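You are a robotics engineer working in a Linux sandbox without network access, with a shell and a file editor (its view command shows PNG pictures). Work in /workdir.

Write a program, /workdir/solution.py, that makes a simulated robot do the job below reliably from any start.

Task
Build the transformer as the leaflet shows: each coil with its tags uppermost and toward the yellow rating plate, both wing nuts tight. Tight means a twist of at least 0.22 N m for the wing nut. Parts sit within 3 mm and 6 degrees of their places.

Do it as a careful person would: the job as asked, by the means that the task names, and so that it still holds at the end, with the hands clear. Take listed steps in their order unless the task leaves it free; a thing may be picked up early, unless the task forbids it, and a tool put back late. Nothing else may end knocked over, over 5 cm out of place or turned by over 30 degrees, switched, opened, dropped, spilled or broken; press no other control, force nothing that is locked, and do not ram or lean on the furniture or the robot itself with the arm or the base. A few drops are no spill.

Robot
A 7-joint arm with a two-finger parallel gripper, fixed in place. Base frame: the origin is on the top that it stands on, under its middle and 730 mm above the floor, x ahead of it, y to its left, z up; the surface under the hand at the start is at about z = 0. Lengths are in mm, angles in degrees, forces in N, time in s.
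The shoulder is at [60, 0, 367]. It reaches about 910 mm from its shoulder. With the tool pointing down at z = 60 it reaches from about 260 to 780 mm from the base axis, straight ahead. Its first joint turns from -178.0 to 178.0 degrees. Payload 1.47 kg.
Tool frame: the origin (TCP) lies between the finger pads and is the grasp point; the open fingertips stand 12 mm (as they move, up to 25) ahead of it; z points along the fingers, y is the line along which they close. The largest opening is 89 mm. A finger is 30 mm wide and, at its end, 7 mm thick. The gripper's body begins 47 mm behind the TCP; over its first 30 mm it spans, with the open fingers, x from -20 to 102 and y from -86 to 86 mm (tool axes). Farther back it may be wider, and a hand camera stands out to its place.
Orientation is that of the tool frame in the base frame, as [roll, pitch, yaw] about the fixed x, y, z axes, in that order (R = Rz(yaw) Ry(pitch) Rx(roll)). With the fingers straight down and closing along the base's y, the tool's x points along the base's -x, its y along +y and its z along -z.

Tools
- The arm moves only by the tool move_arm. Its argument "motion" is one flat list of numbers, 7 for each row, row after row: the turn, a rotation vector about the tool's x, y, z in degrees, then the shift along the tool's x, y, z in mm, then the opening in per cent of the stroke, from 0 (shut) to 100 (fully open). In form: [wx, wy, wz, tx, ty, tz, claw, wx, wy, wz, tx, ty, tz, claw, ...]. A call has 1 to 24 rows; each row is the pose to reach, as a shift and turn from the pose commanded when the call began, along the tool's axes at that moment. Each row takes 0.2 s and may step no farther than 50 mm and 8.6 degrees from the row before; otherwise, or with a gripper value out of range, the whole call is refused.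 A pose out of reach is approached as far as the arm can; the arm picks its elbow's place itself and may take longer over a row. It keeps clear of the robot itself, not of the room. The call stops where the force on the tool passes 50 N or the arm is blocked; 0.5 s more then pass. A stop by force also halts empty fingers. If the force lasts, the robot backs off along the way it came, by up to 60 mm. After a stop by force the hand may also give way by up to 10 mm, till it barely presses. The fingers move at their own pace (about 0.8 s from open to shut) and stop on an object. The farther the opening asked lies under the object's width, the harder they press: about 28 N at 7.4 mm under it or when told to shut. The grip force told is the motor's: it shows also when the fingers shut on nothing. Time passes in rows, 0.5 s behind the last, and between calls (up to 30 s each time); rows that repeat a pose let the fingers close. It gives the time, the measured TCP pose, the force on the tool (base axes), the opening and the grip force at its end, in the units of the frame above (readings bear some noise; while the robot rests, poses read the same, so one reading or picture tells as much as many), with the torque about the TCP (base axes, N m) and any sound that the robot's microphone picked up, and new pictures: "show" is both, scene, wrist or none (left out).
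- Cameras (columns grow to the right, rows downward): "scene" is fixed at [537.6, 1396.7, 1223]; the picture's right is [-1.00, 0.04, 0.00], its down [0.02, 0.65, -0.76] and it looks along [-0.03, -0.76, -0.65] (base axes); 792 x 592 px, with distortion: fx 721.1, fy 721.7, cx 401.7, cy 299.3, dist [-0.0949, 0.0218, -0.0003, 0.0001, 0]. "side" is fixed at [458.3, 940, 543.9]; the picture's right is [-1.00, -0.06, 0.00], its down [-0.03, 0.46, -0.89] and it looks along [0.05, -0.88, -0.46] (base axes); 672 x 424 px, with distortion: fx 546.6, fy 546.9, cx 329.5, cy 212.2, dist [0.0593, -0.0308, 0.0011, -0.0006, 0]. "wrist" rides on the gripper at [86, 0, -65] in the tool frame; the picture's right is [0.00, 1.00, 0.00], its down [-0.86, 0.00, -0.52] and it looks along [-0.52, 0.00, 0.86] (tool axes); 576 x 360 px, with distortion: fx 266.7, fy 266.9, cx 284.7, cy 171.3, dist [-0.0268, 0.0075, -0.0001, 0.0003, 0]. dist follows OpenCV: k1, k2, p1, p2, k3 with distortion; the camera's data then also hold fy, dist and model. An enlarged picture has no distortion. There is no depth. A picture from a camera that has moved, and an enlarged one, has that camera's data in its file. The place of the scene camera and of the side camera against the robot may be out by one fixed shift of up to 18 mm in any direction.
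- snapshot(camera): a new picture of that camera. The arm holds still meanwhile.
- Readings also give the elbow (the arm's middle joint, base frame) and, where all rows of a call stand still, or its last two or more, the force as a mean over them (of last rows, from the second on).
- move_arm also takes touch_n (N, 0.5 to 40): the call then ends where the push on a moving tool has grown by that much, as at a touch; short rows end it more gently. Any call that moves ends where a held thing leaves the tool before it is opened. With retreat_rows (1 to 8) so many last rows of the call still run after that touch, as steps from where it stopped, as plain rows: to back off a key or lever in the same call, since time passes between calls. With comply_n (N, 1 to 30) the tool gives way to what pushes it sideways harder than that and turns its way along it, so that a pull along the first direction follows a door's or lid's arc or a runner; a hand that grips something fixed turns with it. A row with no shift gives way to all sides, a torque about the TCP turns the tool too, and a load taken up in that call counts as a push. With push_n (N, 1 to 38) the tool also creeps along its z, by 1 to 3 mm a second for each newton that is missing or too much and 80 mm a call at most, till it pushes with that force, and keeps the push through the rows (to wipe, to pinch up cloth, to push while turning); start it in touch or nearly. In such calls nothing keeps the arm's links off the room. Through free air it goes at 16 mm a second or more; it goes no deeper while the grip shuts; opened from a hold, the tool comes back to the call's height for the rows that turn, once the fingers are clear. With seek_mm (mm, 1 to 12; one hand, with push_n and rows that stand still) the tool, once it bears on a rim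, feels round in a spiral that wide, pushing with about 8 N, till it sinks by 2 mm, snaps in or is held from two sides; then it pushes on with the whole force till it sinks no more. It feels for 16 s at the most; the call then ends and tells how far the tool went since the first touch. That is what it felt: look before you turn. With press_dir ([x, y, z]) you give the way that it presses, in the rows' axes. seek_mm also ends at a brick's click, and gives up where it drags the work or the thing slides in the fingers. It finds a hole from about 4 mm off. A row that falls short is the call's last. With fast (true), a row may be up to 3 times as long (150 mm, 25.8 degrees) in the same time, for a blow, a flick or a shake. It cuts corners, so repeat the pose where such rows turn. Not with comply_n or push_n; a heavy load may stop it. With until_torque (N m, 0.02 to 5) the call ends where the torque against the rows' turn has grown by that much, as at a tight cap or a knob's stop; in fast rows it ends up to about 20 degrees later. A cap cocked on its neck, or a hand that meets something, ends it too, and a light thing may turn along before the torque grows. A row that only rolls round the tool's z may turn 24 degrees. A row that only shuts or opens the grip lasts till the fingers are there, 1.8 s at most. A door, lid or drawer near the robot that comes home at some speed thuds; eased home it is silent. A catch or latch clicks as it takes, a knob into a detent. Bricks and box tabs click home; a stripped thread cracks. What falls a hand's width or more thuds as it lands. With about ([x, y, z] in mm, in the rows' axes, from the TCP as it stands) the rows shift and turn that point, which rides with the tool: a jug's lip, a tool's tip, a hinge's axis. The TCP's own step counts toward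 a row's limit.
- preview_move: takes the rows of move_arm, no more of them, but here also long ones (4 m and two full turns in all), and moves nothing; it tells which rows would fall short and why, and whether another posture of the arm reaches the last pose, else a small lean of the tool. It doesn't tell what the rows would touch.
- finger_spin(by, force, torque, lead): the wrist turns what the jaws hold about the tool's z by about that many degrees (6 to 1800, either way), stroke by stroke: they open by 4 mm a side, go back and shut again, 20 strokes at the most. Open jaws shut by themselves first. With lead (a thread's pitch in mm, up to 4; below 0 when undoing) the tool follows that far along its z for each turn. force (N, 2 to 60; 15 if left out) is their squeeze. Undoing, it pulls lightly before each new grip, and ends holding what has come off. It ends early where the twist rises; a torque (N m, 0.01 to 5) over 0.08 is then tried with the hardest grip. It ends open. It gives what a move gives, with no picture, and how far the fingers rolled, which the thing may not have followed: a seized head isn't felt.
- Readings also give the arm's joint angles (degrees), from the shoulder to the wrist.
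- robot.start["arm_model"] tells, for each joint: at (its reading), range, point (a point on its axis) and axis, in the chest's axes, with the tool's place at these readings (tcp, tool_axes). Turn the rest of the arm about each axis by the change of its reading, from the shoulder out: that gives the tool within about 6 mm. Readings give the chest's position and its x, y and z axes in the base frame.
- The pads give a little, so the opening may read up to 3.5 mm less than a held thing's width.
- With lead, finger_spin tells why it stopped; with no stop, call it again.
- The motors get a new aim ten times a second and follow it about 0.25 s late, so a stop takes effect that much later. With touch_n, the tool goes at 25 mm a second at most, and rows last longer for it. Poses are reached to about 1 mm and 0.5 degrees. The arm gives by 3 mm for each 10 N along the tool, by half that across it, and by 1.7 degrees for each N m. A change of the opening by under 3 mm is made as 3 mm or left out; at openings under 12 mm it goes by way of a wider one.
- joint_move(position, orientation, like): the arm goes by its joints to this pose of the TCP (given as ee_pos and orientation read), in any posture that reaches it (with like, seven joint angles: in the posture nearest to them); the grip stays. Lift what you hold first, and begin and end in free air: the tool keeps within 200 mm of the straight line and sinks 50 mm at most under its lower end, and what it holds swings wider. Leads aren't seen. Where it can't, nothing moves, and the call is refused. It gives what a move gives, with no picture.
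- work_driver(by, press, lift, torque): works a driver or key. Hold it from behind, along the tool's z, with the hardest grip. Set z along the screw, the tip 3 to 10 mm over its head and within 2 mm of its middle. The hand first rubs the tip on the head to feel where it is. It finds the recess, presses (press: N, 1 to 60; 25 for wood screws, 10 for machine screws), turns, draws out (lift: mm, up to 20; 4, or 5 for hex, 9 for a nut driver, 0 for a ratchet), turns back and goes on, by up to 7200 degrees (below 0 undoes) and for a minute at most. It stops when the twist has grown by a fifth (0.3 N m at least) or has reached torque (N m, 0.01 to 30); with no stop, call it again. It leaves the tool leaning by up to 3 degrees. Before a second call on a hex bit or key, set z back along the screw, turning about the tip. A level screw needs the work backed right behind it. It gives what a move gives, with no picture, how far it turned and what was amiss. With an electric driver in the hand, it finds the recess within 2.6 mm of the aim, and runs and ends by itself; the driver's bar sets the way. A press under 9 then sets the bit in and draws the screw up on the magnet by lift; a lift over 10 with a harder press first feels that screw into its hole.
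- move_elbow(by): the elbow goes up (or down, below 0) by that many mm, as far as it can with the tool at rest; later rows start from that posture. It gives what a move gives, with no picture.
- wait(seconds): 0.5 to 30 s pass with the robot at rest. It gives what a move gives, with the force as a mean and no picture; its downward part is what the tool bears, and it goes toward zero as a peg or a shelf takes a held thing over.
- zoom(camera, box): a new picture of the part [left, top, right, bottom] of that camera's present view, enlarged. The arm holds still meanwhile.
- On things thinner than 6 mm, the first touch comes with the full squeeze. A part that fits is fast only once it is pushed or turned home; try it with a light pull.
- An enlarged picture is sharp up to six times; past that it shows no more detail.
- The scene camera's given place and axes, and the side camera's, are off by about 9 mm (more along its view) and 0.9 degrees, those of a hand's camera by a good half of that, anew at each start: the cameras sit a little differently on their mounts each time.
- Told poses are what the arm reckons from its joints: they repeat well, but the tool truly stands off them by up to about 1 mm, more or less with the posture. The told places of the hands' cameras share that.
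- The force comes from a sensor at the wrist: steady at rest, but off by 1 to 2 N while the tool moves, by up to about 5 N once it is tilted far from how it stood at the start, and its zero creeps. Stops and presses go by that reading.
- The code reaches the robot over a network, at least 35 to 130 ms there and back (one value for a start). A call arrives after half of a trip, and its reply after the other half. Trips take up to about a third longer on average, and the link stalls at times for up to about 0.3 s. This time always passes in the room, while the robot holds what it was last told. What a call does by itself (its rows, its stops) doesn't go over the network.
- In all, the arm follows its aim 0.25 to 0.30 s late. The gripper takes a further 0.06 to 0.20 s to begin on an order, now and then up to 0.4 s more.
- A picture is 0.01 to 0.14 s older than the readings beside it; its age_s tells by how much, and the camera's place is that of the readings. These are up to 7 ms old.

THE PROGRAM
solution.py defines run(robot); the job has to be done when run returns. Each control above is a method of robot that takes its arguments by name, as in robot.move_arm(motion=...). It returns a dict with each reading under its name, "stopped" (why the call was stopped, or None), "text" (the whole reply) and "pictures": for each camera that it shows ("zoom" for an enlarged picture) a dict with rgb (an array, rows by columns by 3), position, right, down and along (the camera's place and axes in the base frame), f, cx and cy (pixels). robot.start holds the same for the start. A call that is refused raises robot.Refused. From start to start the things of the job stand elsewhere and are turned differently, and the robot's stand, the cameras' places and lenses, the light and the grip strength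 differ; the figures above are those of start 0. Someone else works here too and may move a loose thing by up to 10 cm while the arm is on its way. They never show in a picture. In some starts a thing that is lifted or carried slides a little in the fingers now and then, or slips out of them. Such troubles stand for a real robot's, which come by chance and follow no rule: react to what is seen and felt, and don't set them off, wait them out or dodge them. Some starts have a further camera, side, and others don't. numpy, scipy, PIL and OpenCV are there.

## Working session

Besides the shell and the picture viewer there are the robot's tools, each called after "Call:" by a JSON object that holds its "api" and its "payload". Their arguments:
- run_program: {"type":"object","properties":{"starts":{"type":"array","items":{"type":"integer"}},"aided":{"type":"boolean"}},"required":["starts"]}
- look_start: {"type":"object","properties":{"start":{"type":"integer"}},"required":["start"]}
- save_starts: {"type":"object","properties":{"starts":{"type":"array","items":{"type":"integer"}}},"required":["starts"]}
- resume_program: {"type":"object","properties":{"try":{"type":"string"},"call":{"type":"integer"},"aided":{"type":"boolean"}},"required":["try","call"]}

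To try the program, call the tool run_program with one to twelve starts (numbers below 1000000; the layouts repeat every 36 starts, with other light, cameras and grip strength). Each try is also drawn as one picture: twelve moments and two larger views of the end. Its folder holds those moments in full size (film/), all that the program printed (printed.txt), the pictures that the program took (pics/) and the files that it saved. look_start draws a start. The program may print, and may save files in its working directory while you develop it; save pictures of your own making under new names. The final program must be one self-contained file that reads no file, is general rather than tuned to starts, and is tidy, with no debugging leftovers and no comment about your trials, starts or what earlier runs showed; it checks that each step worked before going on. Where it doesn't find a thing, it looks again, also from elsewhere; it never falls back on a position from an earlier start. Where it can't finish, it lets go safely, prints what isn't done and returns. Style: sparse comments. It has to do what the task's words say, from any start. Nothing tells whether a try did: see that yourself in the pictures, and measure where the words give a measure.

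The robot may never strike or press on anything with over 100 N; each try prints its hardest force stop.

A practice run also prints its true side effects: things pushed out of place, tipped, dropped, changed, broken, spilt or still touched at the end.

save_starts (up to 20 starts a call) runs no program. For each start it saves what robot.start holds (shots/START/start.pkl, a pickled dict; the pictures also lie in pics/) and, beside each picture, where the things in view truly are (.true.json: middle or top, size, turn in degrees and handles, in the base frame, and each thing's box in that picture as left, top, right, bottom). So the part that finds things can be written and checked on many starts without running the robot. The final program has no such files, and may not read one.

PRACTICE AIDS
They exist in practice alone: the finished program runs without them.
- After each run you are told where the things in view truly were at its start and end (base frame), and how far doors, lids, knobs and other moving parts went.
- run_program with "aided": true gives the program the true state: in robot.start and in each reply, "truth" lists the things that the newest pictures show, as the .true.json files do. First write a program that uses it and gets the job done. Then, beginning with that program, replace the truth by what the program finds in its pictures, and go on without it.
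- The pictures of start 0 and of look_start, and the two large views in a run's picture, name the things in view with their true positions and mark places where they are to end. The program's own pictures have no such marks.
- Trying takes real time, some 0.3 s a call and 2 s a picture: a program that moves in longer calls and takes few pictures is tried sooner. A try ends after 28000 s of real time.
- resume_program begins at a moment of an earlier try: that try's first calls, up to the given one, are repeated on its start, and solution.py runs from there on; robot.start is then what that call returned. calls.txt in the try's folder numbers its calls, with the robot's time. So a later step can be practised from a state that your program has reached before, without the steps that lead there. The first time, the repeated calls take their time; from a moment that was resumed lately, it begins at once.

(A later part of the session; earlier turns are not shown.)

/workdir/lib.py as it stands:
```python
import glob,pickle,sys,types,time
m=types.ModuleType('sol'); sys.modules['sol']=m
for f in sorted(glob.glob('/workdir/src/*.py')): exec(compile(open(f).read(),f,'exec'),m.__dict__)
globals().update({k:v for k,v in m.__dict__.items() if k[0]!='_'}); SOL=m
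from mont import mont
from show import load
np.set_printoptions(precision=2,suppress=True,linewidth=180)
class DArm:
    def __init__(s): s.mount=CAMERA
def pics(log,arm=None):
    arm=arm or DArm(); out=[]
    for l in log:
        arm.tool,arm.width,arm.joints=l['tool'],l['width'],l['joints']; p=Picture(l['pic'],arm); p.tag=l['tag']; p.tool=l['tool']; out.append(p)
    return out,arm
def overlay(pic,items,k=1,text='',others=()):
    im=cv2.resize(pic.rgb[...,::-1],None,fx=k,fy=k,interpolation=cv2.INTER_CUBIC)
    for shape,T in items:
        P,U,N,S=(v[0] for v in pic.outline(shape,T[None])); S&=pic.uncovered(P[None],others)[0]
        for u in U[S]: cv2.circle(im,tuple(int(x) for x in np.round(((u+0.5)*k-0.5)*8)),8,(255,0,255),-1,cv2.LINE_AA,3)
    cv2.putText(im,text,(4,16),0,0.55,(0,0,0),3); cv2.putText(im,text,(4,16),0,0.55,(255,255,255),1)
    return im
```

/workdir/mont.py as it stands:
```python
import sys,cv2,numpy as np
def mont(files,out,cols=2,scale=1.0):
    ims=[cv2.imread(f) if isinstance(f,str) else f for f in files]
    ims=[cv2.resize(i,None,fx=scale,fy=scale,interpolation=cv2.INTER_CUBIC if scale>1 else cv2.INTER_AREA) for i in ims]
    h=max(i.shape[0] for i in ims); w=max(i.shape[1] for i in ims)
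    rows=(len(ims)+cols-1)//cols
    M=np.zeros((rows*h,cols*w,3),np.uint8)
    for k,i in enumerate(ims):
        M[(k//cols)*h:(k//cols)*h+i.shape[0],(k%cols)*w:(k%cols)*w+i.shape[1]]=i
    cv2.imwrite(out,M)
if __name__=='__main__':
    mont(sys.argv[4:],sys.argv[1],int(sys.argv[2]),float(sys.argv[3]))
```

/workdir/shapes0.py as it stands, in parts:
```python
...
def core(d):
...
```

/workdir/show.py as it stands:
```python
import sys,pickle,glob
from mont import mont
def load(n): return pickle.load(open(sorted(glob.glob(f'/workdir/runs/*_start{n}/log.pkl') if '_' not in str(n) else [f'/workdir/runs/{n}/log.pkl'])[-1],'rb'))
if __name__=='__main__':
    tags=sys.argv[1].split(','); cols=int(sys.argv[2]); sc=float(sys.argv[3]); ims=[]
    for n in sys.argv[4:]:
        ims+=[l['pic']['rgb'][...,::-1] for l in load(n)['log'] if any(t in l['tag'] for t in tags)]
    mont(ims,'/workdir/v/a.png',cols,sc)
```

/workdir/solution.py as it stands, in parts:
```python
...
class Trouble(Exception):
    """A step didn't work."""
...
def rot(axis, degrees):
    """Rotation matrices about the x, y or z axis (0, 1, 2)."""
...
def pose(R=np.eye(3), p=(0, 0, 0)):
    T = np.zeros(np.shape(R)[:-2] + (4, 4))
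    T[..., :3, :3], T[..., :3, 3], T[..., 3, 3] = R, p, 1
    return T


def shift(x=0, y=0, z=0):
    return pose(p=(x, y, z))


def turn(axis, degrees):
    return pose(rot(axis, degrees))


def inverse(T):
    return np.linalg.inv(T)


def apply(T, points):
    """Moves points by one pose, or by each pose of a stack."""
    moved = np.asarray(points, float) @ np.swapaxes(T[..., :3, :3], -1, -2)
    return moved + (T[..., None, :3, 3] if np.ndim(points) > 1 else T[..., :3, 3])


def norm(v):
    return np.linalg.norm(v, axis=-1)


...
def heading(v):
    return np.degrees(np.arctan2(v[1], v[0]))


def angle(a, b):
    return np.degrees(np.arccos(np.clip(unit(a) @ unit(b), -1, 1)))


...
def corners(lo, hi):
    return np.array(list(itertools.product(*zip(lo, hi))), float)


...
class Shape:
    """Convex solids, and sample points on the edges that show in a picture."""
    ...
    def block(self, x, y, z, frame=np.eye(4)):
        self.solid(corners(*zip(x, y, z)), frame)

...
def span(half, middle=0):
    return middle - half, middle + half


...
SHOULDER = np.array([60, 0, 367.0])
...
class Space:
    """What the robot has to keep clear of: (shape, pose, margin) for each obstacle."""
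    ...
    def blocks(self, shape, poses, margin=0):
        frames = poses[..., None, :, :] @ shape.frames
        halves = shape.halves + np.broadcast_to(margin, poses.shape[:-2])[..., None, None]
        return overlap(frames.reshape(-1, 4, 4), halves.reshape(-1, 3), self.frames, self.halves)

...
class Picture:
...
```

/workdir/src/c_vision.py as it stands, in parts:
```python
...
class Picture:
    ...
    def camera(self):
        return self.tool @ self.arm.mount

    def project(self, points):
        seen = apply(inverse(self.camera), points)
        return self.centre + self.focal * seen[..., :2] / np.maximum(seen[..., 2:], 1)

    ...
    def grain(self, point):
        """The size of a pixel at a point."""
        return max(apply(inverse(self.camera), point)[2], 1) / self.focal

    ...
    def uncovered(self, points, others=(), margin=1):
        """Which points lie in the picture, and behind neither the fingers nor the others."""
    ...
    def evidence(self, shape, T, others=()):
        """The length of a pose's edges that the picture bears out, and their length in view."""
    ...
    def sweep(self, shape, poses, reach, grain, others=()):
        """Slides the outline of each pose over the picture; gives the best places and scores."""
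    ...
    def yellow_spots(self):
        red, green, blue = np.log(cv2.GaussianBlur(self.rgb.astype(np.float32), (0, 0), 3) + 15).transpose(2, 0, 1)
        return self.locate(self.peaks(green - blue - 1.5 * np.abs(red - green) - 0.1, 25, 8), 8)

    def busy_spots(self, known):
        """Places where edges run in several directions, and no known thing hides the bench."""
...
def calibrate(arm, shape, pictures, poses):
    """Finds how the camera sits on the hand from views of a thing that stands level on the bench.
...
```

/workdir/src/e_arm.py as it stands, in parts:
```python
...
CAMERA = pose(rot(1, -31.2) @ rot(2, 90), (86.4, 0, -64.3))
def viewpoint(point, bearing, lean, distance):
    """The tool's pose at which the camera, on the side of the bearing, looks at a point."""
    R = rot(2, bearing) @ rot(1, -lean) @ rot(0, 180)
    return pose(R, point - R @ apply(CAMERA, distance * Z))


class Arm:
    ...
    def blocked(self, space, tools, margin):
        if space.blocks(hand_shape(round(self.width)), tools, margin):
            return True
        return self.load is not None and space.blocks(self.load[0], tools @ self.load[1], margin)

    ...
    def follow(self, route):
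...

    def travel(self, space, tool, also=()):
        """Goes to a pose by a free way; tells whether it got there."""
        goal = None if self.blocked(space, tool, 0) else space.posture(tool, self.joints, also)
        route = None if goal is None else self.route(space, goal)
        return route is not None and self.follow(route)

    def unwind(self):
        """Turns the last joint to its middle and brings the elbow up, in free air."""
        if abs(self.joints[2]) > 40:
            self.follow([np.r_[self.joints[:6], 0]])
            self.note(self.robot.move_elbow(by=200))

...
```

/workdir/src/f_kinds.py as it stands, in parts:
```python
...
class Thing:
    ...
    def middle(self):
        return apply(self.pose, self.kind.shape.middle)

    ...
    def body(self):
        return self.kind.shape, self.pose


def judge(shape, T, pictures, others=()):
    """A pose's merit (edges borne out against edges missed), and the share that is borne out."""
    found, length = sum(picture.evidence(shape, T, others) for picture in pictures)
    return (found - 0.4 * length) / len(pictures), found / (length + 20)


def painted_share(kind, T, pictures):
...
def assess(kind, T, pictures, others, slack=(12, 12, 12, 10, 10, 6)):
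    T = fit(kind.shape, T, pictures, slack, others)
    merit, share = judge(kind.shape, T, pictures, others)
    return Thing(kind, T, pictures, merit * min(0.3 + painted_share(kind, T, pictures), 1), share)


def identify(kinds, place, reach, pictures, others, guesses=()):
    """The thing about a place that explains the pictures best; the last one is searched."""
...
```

```bash
cd /workdir && cat > src/g_bench.py <<'E'
# ---------------------------------------------------------------- the bench

SURE = 0.6


def slab(top):
    s = Shape()
    s.block(span(2000), span(2000), (-50, top))
    return s


def grid(xs, ys, yaws):
    return np.array([shift(x, y) @ turn(2, yaw) for x, y, yaw in itertools.product(xs, ys, yaws)])


class Bench:
    """What is known of the core, the boards, the leaflet and the loose things."""

    def __init__(self, arm):
        self.arm = arm
        self.core = self.room = self.leaflet = None
        self.boards, self.things, self.built = {}, [], []

    def stack(self):
        return [(kind.shape, self.core @ seat) for kind, seat in self.built]

    def bodies(self, but=None):
        """All that may hide something from the camera."""
        bodies = [(STAND, np.eye(4)), (CORE.shape, self.core), *self.stack()]
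        bodies += [] if self.leaflet is None else [(LEAFLET, self.leaflet)]
        return bodies + [thing.body for thing in self.things if thing is not but]

    def space(self, floor=0, but=None):
        """The obstacles, with all under the floor's height taken as one."""
        obstacles = [(slab(floor), np.eye(4), 0.7), (STAND, np.eye(4), 6)]
        if self.core is not None:
            obstacles += [(ROOM, self.room, 10), (CORE.shape, self.core, 1.5)]
            obstacles += [(*body, 1.5) for body in self.stack()]
            obstacles += [(BOARDS[side], T, 0.7) for side, T in self.boards.items()]
            obstacles += [(*thing.body, 2) for thing in self.things if thing is not but]
            if self.leaflet is None:
                obstacles += [(LEAFLET, self.room @ shift(x, 230), 10) for x in (-200, 200)]
            else:
                obstacles.append((LEAFLET, self.leaflet, 8))
        return Space(obstacles)

    def go(self, tool, also=()):
        return self.arm.travel(self.space(floor=45), tool, also)

    def look_at(self, point, aside=0, distance=400):
        """Brings the camera to where it sees a point at a slant; tells whether it got there."""
        bearing = heading(point - SHOULDER) + aside
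        leans = (55, 45, 7, 31, 68) if norm((point - SHOULDER)[:2]) > 480 else (7, 17, 55, 31, -5)
        return any(self.go(viewpoint(point, bearing + off, lean, distance))
                   for lean in leans for off in (0, 25, -25))

    def zoom(self, thing):
        return self.arm.picture(thing.middle + 1.25 * (apply(thing.pose, thing.kind.shape.vertices) - thing.middle))

    def spot_core(self):
        """The core as the camera sees it from here, or None."""
        wide, best = self.arm.picture(), None
        for spot in wide.yellow_spots():
            seen = identify([CORE], spot * (1, 1, 0), 70, [wide], self.stack_on_core())
            if seen and seen.share > 0.35:
                seen = identify([CORE], seen.pose[:3, 3], 20, [self.zoom(seen)], (), [seen])
                if seen.share > 0.5 and (best is None or seen.merit > best.merit):
                    return seen
        return None

    def stack_on_core(self):
        return ()

    def find_core(self):
        """Finds the core, and from views all round it how the camera sits on the hand."""
        arm = self.arm
        for bearing, radius in itertools.product((0, 35, -35, 70, -70), (370, 290)):
            point = SHOULDER * X + rot(2, bearing) @ (radius * X)
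            seen = self.spot_core() if self.go(viewpoint(point, 0.7 * bearing, 15, 400)) else None
            if seen is None:
                continue
            self.core = self.room = shift(*seen.pose[:2, 3]) @ turn(2, heading(seen.pose[:3, 0]))
            pictures = list(seen.pictures)
            above = viewpoint(self.core[:3, 3] + 125 * Z, heading(self.core[:3, 3] - SHOULDER), 0, 165)
            posture = self.space(45).posture(above, arm.joints)
            for roll in (-120, -40, 40, 120) if posture is not None else ():
                if arm.reach(self.space(45), np.r_[posture[:6], roll]):
                    pictures.append(self.zoom(Thing(CORE, self.core)))
            starts = np.concatenate([shift(z=z) @ self.core @ turn(2, np.arange(-3, 4, 3)) for z in (-9, -3, 3, 9)])
            poses = []
            for picture in pictures:
                moved, scores = picture.sweep(CORE.shape, starts, 25, 1)
                poses.append(fit(CORE.shape, moved[scores.argmax()], [picture], (1, 1, 5, 10, 10, 6),
                                 reaches=(4, 3, 3, 2, 1.5, 1, 1)))
            told = arm.mount
            self.core = calibrate(arm, CORE.shape, pictures, poses)
            shares = [judge(CORE.shape, self.core, [picture])[1] for picture in pictures]
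            if len(shares) > 3 and min(shares) > 0.45:
                return
            arm.mount = told
        raise Trouble('the core was not found')

    def fixture(self, shape, poses, picture):
        """The best of some poses for a thing that stands level, or None."""
        others = [body for body in self.bodies() if body[0] is not shape]
        poses, scores = picture.sweep(shape, self.room @ poses, 20, 3, others)
        fits = [fit(shape, poses[i], [picture], (0.05, 0.05, 5, 15, 15, 0.5), others, (12, 8, 5, 3, 2, 2))
                for i in np.argsort(-scores)[:8]]
        (_, share), best = max(((judge(shape, T, [picture], others), T) for T in fits), key=lambda v: v[0])
        return best if share > 0.5 else None

    def find_leaflet(self):
        for aside in (0, 35, -35):
            if self.leaflet is None and self.look_at(apply(self.room, (0, 230, 100)), aside, 450):
                poses = grid(range(-240, 241, 30), range(220, 341, 30), range(-12, 13, 2))
                self.leaflet = self.fixture(LEAFLET, poses, self.arm.picture())

    def count(self, kind):
        return [thing.kind for thing in self.things].count(kind) + [part[0] for part in self.built].count(kind)

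    def complete(self):
        return all(self.count(kind) >= kind.count for kind in KINDS)

    def add(self, thing):
        """Notes a thing; a better find takes the place of one that it cuts or outnumbers."""
        if thing is None or thing.share < SURE or thing.merit < 25:
            return None
        cut = [other for other in self.things if Space([(*other.body, -1.5)]).blocks(*thing.body, -1.5)]
        if any(other.merit > thing.merit for other in cut):
            return None
        self.things = [other for other in self.things if other not in cut] + [thing]
        if self.count(thing.kind) > thing.kind.count:
            self.things.remove(min((other for other in self.things if other.kind is thing.kind),
                                   key=lambda other: other.merit))
        return thing if thing in self.things else None

    def inspect(self, thing):
        """Looks closely at a known thing; gives it as it is now, or None if it has gone."""
        self.things.remove(thing)
        kinds = (YELLOW, GREEN) if thing.kind in (YELLOW, GREEN) else (thing.kind,)
        picture, others = self.zoom(thing), self.bodies()
        place = thing.middle * (1, 1, 0) + Z * apply(thing.pose, thing.kind.shape.vertices)[:, 2].min()
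        alone = identify(kinds, place, 20, [picture], others, [thing])
        if thing.pictures:
            views = [*thing.pictures[-2:], picture]
            both = max((assess(seen.kind, seen.pose, views, others) for seen in (thing, alone)),
                       key=lambda seen: seen.merit)
            if judge(*both.body, [picture], others)[1] > alone.share - 0.08:
                return self.add(both)
        return self.add(alone)

    def in_view(self, thing, picture):
        points = apply(thing.pose, thing.kind.shape.points)
        return (picture.grain(thing.middle) < 2 and angle(picture.camera[:3, 3] - thing.middle, Z) < 55
                and picture.uncovered(points, self.bodies(thing)).mean() > 0.8)

    def review(self, search=True):
        """Checks the known things that are in view, and looks for those that are missing."""
        wide = self.arm.picture()
        for side, shape in BOARDS.items():
            place = apply(self.room, (270 * side, 0, 0))
            if side not in self.boards and angle(wide.camera[:3, 2], place - wide.camera[:3, 3]) < 20:
                T = self.fixture(shape, grid(side * np.arange(210, 331, 30), range(-60, 61, 30), range(-16, 17, 2)), wide)
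                self.boards.update({} if T is None else {side: T})
        for thing in list(self.things):
            if thing in self.things and self.in_view(thing, wide):
                if len(thing.pictures) < 2 or judge(*thing.body, [wide], self.bodies(thing))[1] < 0.5:
                    self.inspect(thing)
        for spot in wide.busy_spots(self.bodies()) if search else ():
            u, v, _ = apply(inverse(self.room), spot)
            if self.complete():
                break
            if (abs(u) < 620 and -350 < v < 330 and wide.grain(spot) < 2
                    and angle(wide.camera[:3, 3] - spot, Z) < 55 and wide.uncovered(spot, self.bodies(), 6)):
                picture = self.arm.picture(spot + corners((-65, -65, 0), (65, 65, 0)))
                self.add(identify(KINDS, spot * (1, 1, 0) + 5 * Z, 45, [picture], self.bodies()))

    def views(self):
        """Places to look at and how far aside from, the likeliest first."""
        places = [(-280, 10), (280, 10), (0, -130), (-330, -150), (330, -150), (-450, 100), (450, 100),
                  (-150, 130), (150, 130)]
        return [(apply(self.room, (u, v, 0)), aside) for u, v in places for aside in (-35, 35)]

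    def explore(self):
        self.find_core()
        self.find_leaflet()
        for k, (point, aside) in enumerate(self.views()):
            if k >= 4 and self.complete():
                break
            if self.look_at(point, aside):
                self.review()


E
python - <<'E'
p='/workdir/src/e_arm.py'; s=open(p).read()
old=s[s.index("    def travel("):s.index("    def unwind(")]
new='''    def reach(self, space, posture):
        route = self.route(space, posture)
        return route is not None and self.follow(route)

    def travel(self, space, tool, also=()):
        """Goes to a pose by a free way; tells whether it got there."""
        goal = None if self.blocked(space, tool, 0) else space.posture(tool, self.joints, also)
        return goal is not None and self.reach(space, goal)

'''
s=s.replace(old,new); open(p,'w').write(s)
E
cat > dev_tail.py <<'E'


# ======================= development logging
import pickle, time, traceback
np.set_printoptions(precision=1, suppress=True, linewidth=170)
DEV = dict(calls=[], events=[], truth={}, pics=[])
_file = open('debug.txt', 'w')
def say(*a):
    print(f"[{len(DEV['calls'])} {DEV.get('t',0):.0f}s]", *a, file=_file, flush=True)
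class _Robot:
    def __init__(s, r): s.r = r; s.start = r.start; s.Refused = r.Refused
    def __getattr__(s, name):
        f = getattr(s.r, name)
        def call(**k):
            try: rep = f(**k)
            except s.Refused as e:
                say('REFUSED', name, str(e)[:200]); raise
            DEV['t'] = rep.get('time_s', DEV.get('t', 0))
            DEV['calls'].append((name, k, {a: b for a, b in rep.items() if a != 'pictures'}))
            if rep.get('stopped') or 'sound' in rep or 'heard' in rep.get('text', ''): say('  stop:', name, str(rep.get('stopped'))[:70], rep.get('sound', ''), np.array(rep.get('force', ())))
            return rep
        return call
_pinit = Picture.__init__
def _init(self, data, arm):
    _pinit(self, data, arm); self.index = len(DEV['pics'])
    DEV['pics'].append(dict(call=len(DEV['calls']), tool=arm.tool, width=arm.width, joints=arm.joints, mount=arm.mount, f=data['f'], cx=data['cx'], cy=data['cy'],
                            png=cv2.imencode('.png', data['rgb'])[1]))
Picture.__init__ = _init
def show(t):
    if t is None: return 'None'
    up = t.pose[2, :3]
    return f"{t.kind.name} {t.middle} tilt {angle(t.pose[:3,2],Z):.0f} yaw {heading(t.pose[:3,0]):.0f} m{t.merit:.0f} s{t.share:.2f} p{[p.index for p in t.pictures]}"
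def pack(t): return None if t is None else dict(kind=t.kind.name, pose=t.pose, merit=t.merit, share=t.share, pics=[p.index for p in t.pictures])
_add = Bench.add
def add(self, thing):
    r = _add(self, thing); say('add' if r else 'rej', show(thing)); DEV['events'].append(('add' if r else 'rej', pack(thing), len(DEV['pics']) - 1)); return r
Bench.add = add
def traced(cls, name, before=None, after=None):
    f = getattr(cls, name)
    def g(self, *a, **k):
        if before: say(name, before(self, *a, **k))
        try: r = f(self, *a, **k)
        except Trouble as e:
            say(name, 'TROUBLE', e); raise
        if after: say(name, '->', after(self, r, *a, **k))
        return r
    setattr(cls, name, g)
def state(b): return dict(core=b.core, room=b.room, leaflet=b.leaflet, boards=dict(b.boards), things=[pack(t) for t in b.things], built=[(k.name, s) for k, s in b.built], mount=b.arm.mount, joints=b.arm.joints)
def _explored(b, r):
    DEV['explored'] = state(b)
    print(f"explored t={DEV['t']:.0f} pics={len(DEV['pics'])} things={len(b.things)} boards={len(b.boards)} leaflet={b.leaflet is not None}")
    return '\n   '.join(['', *map(show, b.things)])
traced(Bench, 'spot_core', after=lambda b, r: show(r))
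traced(Bench, 'find_core', after=lambda b, r: (b.core[:3, 3], heading(b.core[:3, 0]), (inverse(CAMERA) @ b.arm.mount)[:3, 3]))
traced(Bench, 'fixture', after=lambda b, r, s, P, p: (p.index, None if r is None else ((inverse(b.room) @ r)[:3, 3], heading((inverse(b.room) @ r)[:3, 0]), judge(s, r, [p], [o for o in b.bodies() if o[0] is not s]))))
traced(Bench, 'look_at', after=lambda b, r, *a: (r, a))
traced(Bench, 'review', before=lambda b, *a, **k: len(DEV['pics']))
traced(Bench, 'explore', after=_explored)
#MORE
_run = run
def run(robot):
    t0 = time.time()
    try: _run(_Robot(robot))
    except Exception:
        say(traceback.format_exc()); print(traceback.format_exc()[-600:])
    finally:
        print(f"t={DEV.get('t',0):.0f} real={time.time()-t0:.0f} cpu={time.process_time():.0f} calls={len(DEV['calls'])}")
        pickle.dump(DEV, open('dev.pkl', 'wb'))
E
cat > src/h_job.py <<'E'
def run(robot):
    arm = Arm(robot)
    bench = Bench(arm)
    arm.unwind()
    bench.explore()
E
cat > build.sh <<'E'
#!/bin/sh
cd /workdir
if [ "$1" = final ]; then cat src/*.py > solution.py; else cat src/*.py dev_tail.py $1 > solution.py; fi
python -c "import ast;ast.parse(open('/workdir/solution.py').read())"
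E
chmod +x build.sh; ./build.sh
```

```text
(no output)
```

Call:
{"api": "run_program", "payload": {"starts": [0,31], "aided": true}}

```text
start 0: the program ran to its end; ended at 371 s after 130 calls; force stops 0; side effects: none; picture: runs/012_start0/film.png
truly, at the start (base frame, mm): fibre collar middle [534.0, 195.0, 19.0], turned -135.0 degrees; fibre collar middle [590.0, 251.0, 19.0], turned -135.0 degrees; yellow coil middle [685.0, 393.0, 19.0], turned -172.0 degrees; green coil middle [617.0, 178.0, 21.0], turned -144.0 degrees; fibre collar middle [277.0, -23.0, 19.0], turned -133.0 degrees; fibre collar middle [222.0, -81.0, 19.0], turned -133.0 degrees; yellow coil middle [377.0, -113.0, 24.0], turned -167.0 degrees; green coil middle [295.0, -150.0, 21.0], turned -133.0 degrees; laminated yoke middle [735.0, 151.0, 16.0], turned 48.0 degrees; clamp strap middle [222.0, -205.0, 20.0], turned -43.0 degrees; wing nut middle [787.0, 295.0, 8.0], turned 141.0 degrees; wing nut middle [193.0, -265.0, 11.0], turned -160.0 degrees; transformer core middle [445.0, 50.0, 70.0], turned -135.0 degrees; transformer leaflet middle [565.0, -187.0, 133.0], turned -132.0 degrees; yoke board middle [252.0, -116.0, 10.0], turned -133.0 degrees; coil board middle [626.0, 223.0, 10.0], turned -135.0 degrees
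truly, at the end (base frame, mm): fibre collar middle [534.0, 195.0, 19.0], turned -135.0 degrees; fibre collar middle [590.0, 251.0, 19.0], turned -135.0 degrees; yellow coil middle [685.0, 393.0, 19.0], turned -172.0 degrees; green coil middle [617.0, 178.0, 21.0], turned -144.0 degrees; fibre collar middle [277.0, -23.0, 19.0], turned -133.0 degrees; fibre collar middle [222.0, -81.0, 19.0], turned -133.0 degrees; yellow coil middle [377.0, -113.0, 24.0], turned -167.0 degrees; green coil middle [295.0, -150.0, 21.0], turned -133.0 degrees; laminated yoke middle [735.0, 151.0, 16.0], turned 48.0 degrees; clamp strap middle [222.0, -205.0, 20.0], turned -43.0 degrees; wing nut middle [787.0, 295.0, 8.0], turned 141.0 degrees; wing nut middle [193.0, -265.0, 11.0], turned -160.0 degrees; yoke board middle [252.0, -116.0, 10.0], turned -133.0 degrees; transformer leaflet middle [565.0, -187.0, 133.0], turned -132.0 degrees; transformer core middle [445.0, 50.0, 70.0], turned -135.0 degrees
explored t=364 pics=115 things=12 boards=2 leaflet=True
t=364 real=645 cpu=328 calls=130

start 31: the program ran to its end; ended at 307 s after 112 calls; force stops 0; side effects: none; picture: runs/012_start31/film.png
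truly, at the start (base frame, mm): fibre collar middle [463.0, 195.0, 19.0], turned -135.0 degrees; fibre collar middle [520.0, 251.0, 19.0], turned -135.0 degrees; yellow coil middle [533.0, 354.0, 24.0], turned 128.0 degrees; green coil middle [597.0, 221.0, 21.0], turned -112.0 degrees; fibre collar middle [230.0, -39.0, 19.0], turned -135.0 degrees; fibre collar middle [173.0, -95.0, 19.0], turned -135.0 degrees; yellow coil middle [341.0, -160.0, 22.0], turned 141.0 degrees; green coil middle [159.0, -321.0, 12.0], turned -35.0 degrees; laminated yoke middle [689.0, 305.0, 13.0], turned -47.0 degrees; clamp strap middle [170.0, -219.0, 20.0], turned -45.0 degrees; wing nut middle [454.0, 305.0, 8.0], turned 20.0 degrees; wing nut middle [95.0, -145.0, 20.0], turned -135.0 degrees; transformer leaflet middle [629.0, -104.0, 133.0], turned -138.0 degrees; transformer core middle [375.0, 50.0, 70.0], turned -135.0 degrees; yoke board middle [202.0, -131.0, 10.0], turned -135.0 degrees; coil board middle [555.0, 223.0, 10.0], turned -135.0 degrees
truly, at the end (base frame, mm): fibre collar middle [463.0, 195.0, 19.0], turned -135.0 degrees; fibre collar middle [520.0, 251.0, 19.0], turned -135.0 degrees; yellow coil middle [533.0, 354.0, 24.0], turned 128.0 degrees; green coil middle [597.0, 221.0, 21.0], turned -112.0 degrees; fibre collar middle [230.0, -39.0, 19.0], turned -135.0 degrees; fibre collar middle [173.0, -95.0, 19.0], turned -135.0 degrees; yellow coil middle [341.0, -160.0, 22.0], turned 141.0 degrees; green coil middle [159.0, -321.0, 12.0], turned -35.0 degrees; laminated yoke middle [689.0, 305.0, 13.0], turned -47.0 degrees; clamp strap middle [170.0, -219.0, 20.0], turned -45.0 degrees; wing nut middle [454.0, 305.0, 8.0], turned 20.0 degrees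; wing nut middle [95.0, -145.0, 20.0], turned -135.0 degrees; yoke board middle [202.0, -131.0, 10.0], turned -135.0 degrees; transformer core middle [375.0, 50.0, 70.0], turned -135.0 degrees; transformer leaflet middle [629.0, -104.0, 133.0], turned -138.0 degrees
explored t=300 pics=98 things=12 boards=2 leaflet=True
t=300 real=530 cpu=265 calls=112
```

```bash
cd /workdir && cut -c1-150 runs/012_start0/debug.txt | sed 's/np.float64//g; s/array//g'
```

```text
[5 7s] spot_core -> core [443.4  51.3  74.2] tilt 0 yaw -135 m650 s0.81 p[1]
[13 19s] find_core -> (([445.3,  49.9,  -0.1]), (-134.99330207983158), ([ 1.8, -1.9,  4.1]))
[15 27s] look_at -> (True, (([ 605.9, -110.8,  100. ]), 0, 450))
[16 27s] fixture -> (6, (([ 75.2, 264.1,   0.2]), (3.131964221781395), ((429.4990804378939), (0.7786541615280297)))
[17 30s] look_at -> (True, (([647.5, 242.9,   0. ]), -35))
[17 30s] review 7
[18 30s] fixture -> (7, (([-250.5,    9. ,    0.3]), (-0.21861715858859318), ((513.2655588089865), (0.9653522238986
[19 30s] add yellow coil [684.9 391.9  20.6] tilt 9 yaw -172 m292 s0.77 p[8]
[20 30s] rej yellow coil [679.4 385.   23.4] tilt 170 yaw 99 m183 s0.68 p[9]
[21 30s] add wing nut [787.4 294.    7.4] tilt 90 yaw 141 m79 s0.76 p[10]
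[22 30s] add green coil [617.6 177.1  19.8] tilt 3 yaw -144 m228 s0.83 p[11]
[23 30s] rej yoke [727.6 153.2  24.8] tilt 110 yaw 45 m73 s0.55 p[12]
[24 30s] add collar [533.7 194.3  18.8] tilt 9 yaw 45 m121 s0.75 p[13]
[25 30s] add collar [589.9 250.8  20.8] tilt 4 yaw 45 m127 s0.77 p[14]
[26 30s] rej yoke [550.7 296.2  20.3] tilt 163 yaw -135 m29 s0.45 p[15]
[27 30s] rej yoke [722.9 160.2  15.6] tilt 87 yaw 49 m70 s0.56 p[16]
[28 30s] rej strap [558.9 290.2   8.8] tilt 6 yaw 45 m38 s0.51 p[17]
[29 30s] rej yoke [500.1 185.6  22. ] tilt 102 yaw 135 m32 s0.49 p[18]
[30 30s] rej yellow coil [684.  391.   23.9] tilt 8 yaw -172 m225 s0.73 p[19]
[31 30s] rej yoke [543.1 285.3  19.4] tilt 97 yaw -135 m15 s0.43 p[20]
[32 30s] rej strap [660.1  73.1   6.1] tilt 26 yaw 45 m14 s0.42 p[21]
[33 30s] rej wing nut [777.3 283.7  14.8] tilt 88 yaw 179 m-1 s0.34 p[22]
[34 30s] rej yellow coil [684.3 379.8  24.2] tilt 6 yaw 8 m70 s0.52 p[23]
[35 30s] rej strap [595.7 -32.7   8. ] tilt 33 yaw 48 m20 s0.68 p[24]
[36 30s] rej strap [741.4 326.1  12.6] tilt 28 yaw -46 m1 s0.37 p[25]
[37 30s] rej yoke [547.1 -73.6  20.4] tilt 18 yaw -127 m56 s0.51 p[26]
[38 30s] rej strap [550.9  91.1   7.7] tilt 11 yaw 135 m8 s0.40 p[27]
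[39 30s] rej None
[40 30s] rej strap [694.  362.2   7.9] tilt 26 yaw 135 m26 s0.60 p[29]
[41 30s] add yoke [735.6 150.   15.4] tilt 111 yaw 47 m178 s0.81 p[30]
[42 30s] rej strap [724.1 -65.8  13.5] tilt 16 yaw 136 m9 s0.59 p[31]
[43 30s] rej yoke [656.9  88.9  24.3] tilt 114 yaw -133 m16 s0.45 p[32]
[44 30s] rej None
[45 30s] rej None
[46 30s] rej None
[47 30s] rej wing nut [524.4 275.3  18.5] tilt 2 yaw 45 m14 s0.44 p[36]
[48 129s] look_at -> (True, (([647.5, 242.9,   0. ]), 35))
[48 129s] review 37
[50 129s] rej yellow coil [685.8 393.1  21. ] tilt 9 yaw -172 m124 s0.56 p[8, 38]
[51 129s] rej wing nut [787.9 296.4   7.8] tilt 91 yaw 141 m33 s0.55 p[10, 39]
[52 129s] add green coil [617.7 178.6  20.4] tilt 2 yaw -144 m244 s0.86 p[40]
[53 129s] add collar [534.6 194.8  20.7] tilt 1 yaw 45 m112 s0.70 p[13, 41]
[54 129s] add collar [590.8 251.1  20.9] tilt 1 yaw 45 m130 s0.74 p[14, 42]
[55 129s] add yoke [735.7 152.1  16.3] tilt 111 yaw 48 m139 s0.73 p[30, 43]
[56 129s] add yellow coil [685.4 393.5  21.2] tilt 8 yaw -171 m312 s0.80 p[44]
[57 129s] add wing nut [787.5 296.3   8.4] tilt 91 yaw 141 m86 s0.81 p[45]
[58 129s] rej yellow coil [684.3 390.3  24.5] tilt 9 yaw -172 m286 s0.78 p[46]
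[59 129s] rej green coil [531.  196.8  15.6] tilt 175 yaw 45 m32 s0.61 p[47]
[60 129s] rej yoke [634.1  97.6  21.5] tilt 102 yaw -135 m23 s0.46 p[48]
[61 129s] rej yellow coil [680.  384.9  24.9] tilt 171 yaw 100 m231 s0.69 p[49]
[62 129s] rej wing nut [781.8 291.6  15.4] tilt 95 yaw 142 m48 s0.61 p[50]
[63 129s] rej green coil [629.5  -1.7  16.5] tilt 11 yaw -42 m7 s0.42 p[51]
[64 129s] rej yoke [565.9 285.8  20.4] tilt 25 yaw -135 m76 s0.63 p[52]
[65 129s] rej yoke [513.4 135.8  21.2] tilt 91 yaw 135 m40 s0.55 p[53]
[66 129s] rej yoke [528.9 120.2  19.5] tilt 91 yaw 135 m39 s0.54 p[54]
[67 129s] rej strap [712.2 132.4   7.4] tilt 11 yaw 45 m18 s0.49 p[55]
[68 129s] rej yoke [510.5 138.7  25. ] tilt 91 yaw 135 m45 s0.57 p[56]
[69 129s] rej wing nut [675.5 363.6  16.7] tilt 70 yaw 153 m9 s0.42 p[57]
[70 129s] rej wing nut [782.5 303.2  13.3] tilt 88 yaw 56 m-5 s0.32 p[58]
[71 129s] rej yoke [500.8 148.7  25.9] tilt 91 yaw 135 m46 s0.59 p[59]
[72 129s] add collar [591.9 248.8   9.2] tilt 8 yaw 46 m52 s0.66 p[60]
[73 129s] rej green coil [472.1 103.9  22.5] tilt 163 yaw -134 m19 s0.47 p[61]
[74 129s] rej yoke [637.5  97.4  19.3] tilt 110 yaw -135 m41 s0.49 p[62]
[75 129s] rej yoke [635.6  99.4  22.5] tilt 102 yaw -135 m38 s0.51 p[63]
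[76 129s] rej strap [773.  193.3   7.4] tilt 8 yaw 45 m5 s0.39 p[64]
[77 129s] rej yoke [547.6 101.6  18. ] tilt 91 yaw 135 m25 s0.48 p[65]
[78 129s] rej yoke [561.4 280.9  20.9] tilt 25 yaw -134 m65 s0.55 p[66]
[79 129s] rej yoke [513.2 136.   21.1] tilt 91 yaw 135 m43 s0.56 p[67]
[80 129s] rej yoke [545.4 103.8  19.2] tilt 91 yaw 135 m29 s0.50 p[68]
[81 129s] rej yellow coil [530.6 195.8  16.5] tilt 171 yaw 45 m49 s0.55 p[69]
[82 129s] rej None
[83 129s] rej None
[85 236s] look_at -> (True, (([ 252.5, -154.1,    0. ]), -35))
[85 236s] review 72
[86 236s] fixture -> (72, (([254.2, -17. ,  -0.4]), (1.2857375500789716), ((447.2073659903179), (0.9020857931975332
[87 236s] add yellow coil [ 379.8 -108.1   16.4] tilt 174 yaw 13 m172 s0.67 p[73]
[88 236s] add green coil [ 294.8 -149.    19.3] tilt 1 yaw -134 m266 s0.81 p[74]
[89 236s] add collar [222.2 -80.2  17.1] tilt 1 yaw 46 m182 s0.86 p[75]
[90 236s] rej yoke [ 216.5 -246.6   21.3] tilt 102 yaw 138 m79 s0.61 p[76]
[91 236s] add collar [277.6 -22.7  17.9] tilt 1 yaw 46 m192 s0.89 p[77]
[92 236s] add yellow coil [ 377.  -113.8   23.7] tilt 180 yaw 13 m283 s0.80 p[78]
[93 236s] rej yoke [188.3 -67.9  20. ] tilt 18 yaw -137 m80 s0.60 p[79]
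[94 236s] rej yoke [ 402.  -292.1   16.8] tilt 171 yaw 154 m45 s0.56 p[80]
[95 236s] rej yoke [ 214.9 -244.6   17.3] tilt 167 yaw 136 m97 s0.71 p[81]
[96 236s] add strap [ 221.5 -204.4   17.6] tilt 1 yaw 136 m144 s0.91 p[82]
[97 236s] rej yoke [ 325.2 -187.7   29.7] tilt 92 yaw 44 m59 s0.58 p[83]
[98 236s] rej yoke [615.9  69.5  28.9] tilt 171 yaw -134 m29 s0.46 p[84]
[99 236s] rej green coil [417.9 -21.   25.9] tilt 161 yaw 45 m75 s0.55 p[85]
[100 236s] rej strap [341.2   6.9   4. ] tilt 33 yaw 138 m31 s0.47 p[86]
[101 236s] rej strap [107.7 -83.6  11.4] tilt 37 yaw 48 m29 s0.55 p[87]
[102 236s] rej strap [490.7  34.8  12.1] tilt 5 yaw 45 m62 s0.56 p[88]
[103 236s] rej strap [ 486.  -153.3   11.6] tilt 3 yaw 48 m20 s0.55 p[89]
[104 236s] rej strap [233.6 -11.6  18.4] tilt 3 yaw 44 m13 s0.50 p[90]
[105 236s] rej strap [106.5 -85.2  11.8] tilt 37 yaw 46 m29 s0.54 p[91]
[106 236s] rej yoke [579.2 -43.7  19.7] tilt 87 yaw 48 m25 s0.47 p[92]
[107 236s] rej yoke [ 435.2 -205.7   20.9] tilt 9 yaw -132 m28 s0.47 p[93]
[108 236s] rej collar [608.9 151.9  14.4] tilt 9 yaw -139 m21 s0.49 p[94]
[109 236s] rej yoke [ 160.8 -225.    17.4] tilt 93 yaw 137 m14 s0.44 p[95]
[110 236s] rej strap [ 95.6 173.8  11.8] tilt 18 yaw -93 m0 s0.00 p[96]
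[111 236s] rej None
[112 236s] rej strap [234.5   1.6   7.3] tilt 3 yaw 47 m14 s0.53 p[98]
[113 236s] rej wing nut [ -16.7 -107.    17.5] tilt 26 yaw -12 m7 s0.38 p[99]
[114 236s] rej yoke [ 324.3 -184.8   16. ] tilt 172 yaw 45 m71 s0.57 p[100]
[115 236s] rej None
[116 236s] rej None
[117 236s] rej yoke [ 322.8 -222.8   19.5] tilt 106 yaw 47 m24 s0.47 p[103]
[118 236s] rej None
[119 236s] rej yoke [-31.2 -93.1  17.3] tilt 177 yaw 167 m12 s0.49 p[105]
[120 236s] rej wing nut [  20.  -104.7   13.7] tilt 106 yaw -119 m0 s0.17 p[106]
[121 236s] rej yoke [ 379.9 -321.7   27. ] tilt 92 yaw -65 m19 s0.48 p[107]
[123 364s] look_at -> (True, (([ 252.5, -154.1,    0. ]), 35))
[123 364s] review 108
[125 364s] add green coil [ 294.6 -150.3   21. ] tilt 1 yaw -133 m250 s0.85 p[74, 109]
[126 364s] add collar [223.1 -83.   20.4] tilt 1 yaw -133 m156 s0.81 p[75, 110]
[127 364s] add collar [277.8 -24.9  20.4] tilt 1 yaw 47 m183 s0.91 p[77, 111]
[128 364s] add yellow coil [ 376.9 -114.    23.9] tilt 1 yaw -167 m290 s0.87 p[78, 112]
[129 364s] add strap [ 221.5 -206.4   17.7] tilt 0 yaw 137 m215 s0.91 p[113]
[130 364s] add wing nut [ 194.8 -265.1   12.9] tilt 1 yaw 21 m77 s0.82 p[114]
[130 364s] explore -> 
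   green coil [617.7 178.6  20.4] tilt 2 yaw -144 m244 s0.86 p[40]
   collar [534.6 194.8  20.7] tilt 1 yaw 45 m112 s0.70 p[13, 41]
   collar [590.8 251.1  20.9] tilt 1 yaw 45 m130 s0.74 p[14, 42]
   yoke [735.7 152.1  16.3] tilt 111 yaw 48 m139 s0.73 p[30, 43]
   yellow coil [685.4 393.5  21.2] tilt 8 yaw -171 m312 s0.80 p[44]
   wing nut [787.5 296.3   8.4] tilt 91 yaw 141 m86 s0.81 p[45]
   green coil [ 294.6 -150.3   21. ] tilt 1 yaw -133 m250 s0.85 p[74, 109]
   collar [223.1 -83.   20.4] tilt 1 yaw -133 m156 s0.81 p[75, 110]
   collar [277.8 -24.9  20.4] tilt 1 yaw 47 m183 s0.91 p[77, 111]
   yellow coil [ 376.9 -114.    23.9] tilt 1 yaw -167 m290 s0.87 p[78, 112]
   strap [ 221.5 -206.4   17.7] tilt 0 yaw 137 m215 s0.91 p[113]
   wing nut [ 194.8 -265.1   12.9] tilt 1 yaw 21 m77 s0.82 p[114]
```

```bash
cd /workdir && cat > dev.py <<'E'
from lib import *
import glob
KN={k.name:k for k in (*KINDS,CORE)}
class Run:
    def __init__(s,tag):
        s.dir=sorted(glob.glob(f'/workdir/runs/{tag}' if '_' in str(tag) else f'/workdir/runs/*_start{tag}'))[-1]
        s.D=pickle.load(open(s.dir+'/dev.pkl','rb')); s.cache={}
    def pic(s,i,mount=None):
        d=s.D['pics'][i]; a=DArm(); a.tool,a.width,a.joints=d['tool'],d['width'],d['joints']; a.mount=s.D.get('explored',d)['mount'] if mount is None else mount
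        p=Picture(dict(rgb=cv2.imdecode(d['png'],1),f=d['f'],cx=d['cx'],cy=d['cy']),a); p.index=i%len(s.D['pics']); return p
    def thing(s,t): return Thing(KN[t['kind']],t['pose'],[s.pic(i) for i in t['pics']],t['merit'],t['share'])
    def bench(s,st=None,pictures=True):
        st=st or s.D['explored']; a=DArm(); a.mount=st['mount']; a.joints=st['joints']; b=Bench(a)
        b.core,b.room,b.leaflet,b.boards=st['core'],st['room'],st['leaflet'],dict(st['boards'])
        b.things=[s.thing(t) if pictures else Thing(KN[t['kind']],t['pose'],[],t['merit'],t['share']) for t in st['things']]; b.built=[(KN[k],T) for k,T in st['built']]; return b
def show(t):
    if t is None: return 'None'
    return f"{t.kind.name} {t.middle.round(1)} tilt {angle(t.pose[:3,2],Z):.0f} yaw {heading(t.pose[:3,0]):.0f} m{t.merit:.0f} s{t.share:.2f}"
def crop(pic,thing,k=1,text=''):
    return overlay(pic,[thing.body],k,text)
E
cat > /tmp/t8.py <<'E'
import sys; sys.path.insert(0,'/workdir')
from dev import *
r=Run('012_start0'); b=r.bench(); b.things=[]; ims=[]
for i in (7,37,72,108):
    p=r.pic(i); im=overlay(p,[(BOARDS[s],T) for s,T in b.boards.items()]+[(LEAFLET,b.leaflet)],1.2)
    for k,u in enumerate(p.project(p.busy_spots(b.bodies()))): cv2.putText(im,str(k),tuple((u*1.2).astype(int)-(5,-4)),0,0.45,(255,0,0),2)
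    ims.append(im)
for i in (30,43): ims.append(cv2.resize(r.pic(i).rgb[...,::-1],None,fx=1.2,fy=1.2))
mont(ims,'/workdir/v/a.png',2)
E
python /tmp/t8.py
```

```text
(no output)
```

View /workdir/v/a.png

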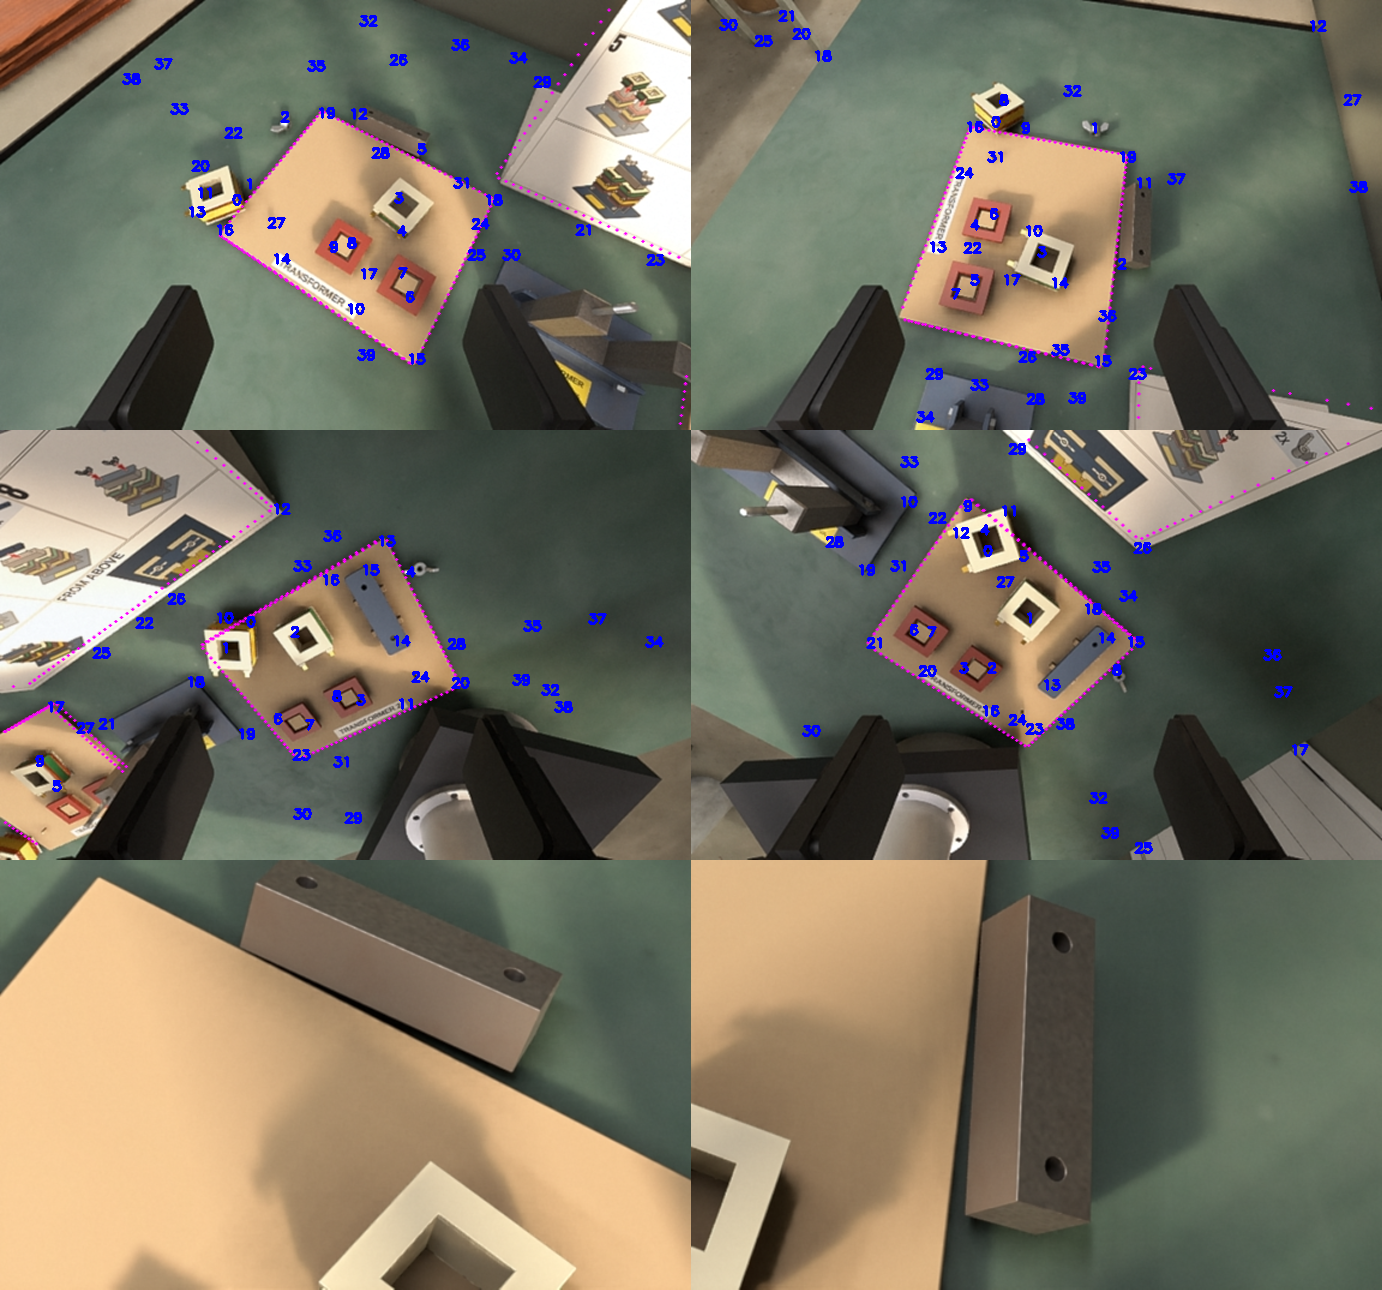

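```bash
cd /workdir && cat > /tmp/t8.py <<'E'
import sys; sys.path.insert(0,'/workdir')
from dev import *
r=Run('012_start0'); b=r.bench(); ims=[]
L=shift(565,-187)@turn(2,-132)
p=r.pic(6); ims.append(overlay(p,[(LEAFLET,L)],1.2))
y=[t for t in b.things if t.kind is YOKE][0]
for i in (30,43):
    p=r.pic(i)
    for tw in (np.eye(4),YOKE.twins[0]):
        t=assess(YOKE,y.pose@tw,[p],()); print(i,show(t),p.evidence(*t.body),painted_share(YOKE,t.pose,[p]))
ims.append(overlay(p,[t.body],1.2))
mont(ims,'/workdir/v/a.png',2)
E
python /tmp/t8.py; grep -A13 'explore ->' runs/012_start31/debug.txt; grep -E 'fixture|find_core' runs/012_start31/debug.txt | cut -c1-150;  grep rej runs/012_start31/debug.txt | awk '{s=$(NF-1); sub("s","",s); if (s>0.58) print}'
```

```text
30 yoke [735.6 150.   15.4] tilt 111 yaw 47 m178 s0.81 [337.73 399.15] 0.7
30 yoke [735.5 150.   15.5] tilt 161 yaw 48 m136 s0.71 [294.17 395.06] 0.7
43 yoke [735.9 152.2  16. ] tilt 111 yaw 48 m184 s0.82 [343.96 400.33] 0.9
43 yoke [736.3 152.2  15.2] tilt 160 yaw 48 m153 s0.74 [313.89 403.31] 0.9
[112 300s] explore -> 
   yellow coil [533.3 353.8  24.1] tilt 0 yaw 128 m282 s0.80 p[8, 35]
   green coil [596.8 220.8  20.8] tilt 1 yaw -112 m237 s0.78 p[9, 36]
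   yoke [689.  305.1  11.4] tilt 90 yaw 132 m150 s0.79 p[11, 38]
   collar [519.1 250.   20.8] tilt 1 yaw -135 m158 s0.81 p[12, 39]
   collar [462.6 193.7  20.9] tilt 1 yaw 45 m129 s0.75 p[14, 40]
   wing nut [453.5 303.   10.4] tilt 91 yaw 21 m65 s0.69 p[42]
   yellow coil [ 341.  -159.6   23.4] tilt 16 yaw 141 m169 s0.68 p[66, 92]
   green coil [ 159.1 -320.5   12.8] tilt 0 yaw -35 m220 s0.70 p[67, 93]
   collar [174.2 -94.9  20.2] tilt 0 yaw 45 m121 s0.74 p[69, 94]
   collar [230.9 -38.9  21.1] tilt 1 yaw 45 m110 s0.72 p[70, 95]
   strap [ 169.6 -218.5   19. ] tilt 0 yaw -45 m92 s0.63 p[71, 96]
   wing nut [  94.2 -143.7   17.7] tilt 2 yaw 46 m83 s0.79 p[97]
[13 19s] find_core -> (array([374.9,  49.6,   0. ]), np.float64(-135.21471646189332), array([-1.8,  2.1, -7.9]))
[16 27s] fixture -> (6, (array([-74.1, 285.5,   0.1]), np.float64(-2.673927415177391), (np.float64(379.1662658275303), np.float64(0.7310348763461488))
[18 30s] fixture -> (7, (array([-251. ,    1.3,    0.4]), np.float64(0.34210233428759446), (np.float64(472.9478925740873), np.float64(0.91984477358600
[79 215s] fixture -> (65, (array([247.9,   6.4,   0. ]), np.float64(0.503462847417059), (np.float64(330.376424835502), np.float64(0.88552744152437))))
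[24 30s] rej wing nut [452.9 302.4  17.3] tilt 77 yaw 24 m45 s0.59 p[13]
[28 30s] rej yellow coil [532.3 353.   28. ] tilt 0 yaw 128 m134 s0.84 p[17]
[30 30s] rej yoke [685.8 295.4  24.9] tilt 93 yaw 138 m45 s0.59 p[19]
[32 30s] rej wing nut [453.6 304.4  11.7] tilt 94 yaw 20 m52 s0.75 p[21]
[37 30s] rej None
[38 30s] rej None
[39 30s] rej None
[40 30s] rej None
[44 30s] rej None
[55 117s] rej wing nut [453.1 302.   12.5] tilt 90 yaw 23 m46 s0.70 p[43]
[58 117s] rej yellow coil [531.9 344.8  25.9] tilt 180 yaw -142 m232 s0.77 p[46]
[59 117s] rej yellow coil [532.9 351.7  26.8] tilt 4 yaw 127 m182 s0.67 p[47]
[60 117s] rej yellow coil [593.7 217.2  25.8] tilt 5 yaw -111 m85 s0.75 p[48]
[61 117s] rej None
[62 117s] rej None
[63 117s] rej wing nut [453.7 302.   12.5] tilt 90 yaw 23 m51 s0.70 p[51]
[65 117s] rej None
[67 117s] rej collar [668.2 320.   12.5] tilt 15 yaw 140 m13 s0.59 p[55]
[68 117s] rej None
[69 117s] rej None
[72 117s] rej None
[75 117s] rej None
[76 117s] rej collar [517.7 248.4  19.4] tilt 19 yaw 43 m46 s0.61 p[64]
[82 215s] rej green coil [ 159.9 -318.    13.6] tilt 1 yaw -35 m261 s0.80 p[68]
[88 215s] rej green coil [234.2 -39.3  13.4] tilt 176 yaw -135 m32 s0.61 p[74]
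[89 215s] rej yoke [320.4   2.7  33.5] tilt 89 yaw 135 m53 s0.60 p[75]
[91 215s] rej yoke [321.5   2.7  28.1] tilt 92 yaw -46 m55 s0.62 p[77]
[95 215s] rej None
[96 215s] rej None
[97 215s] rej None
[98 215s] rej None
[99 215s] rej None
[101 215s] rej None
[102 215s] rej None
[103 215s] rej None
[104 215s] rej None
```

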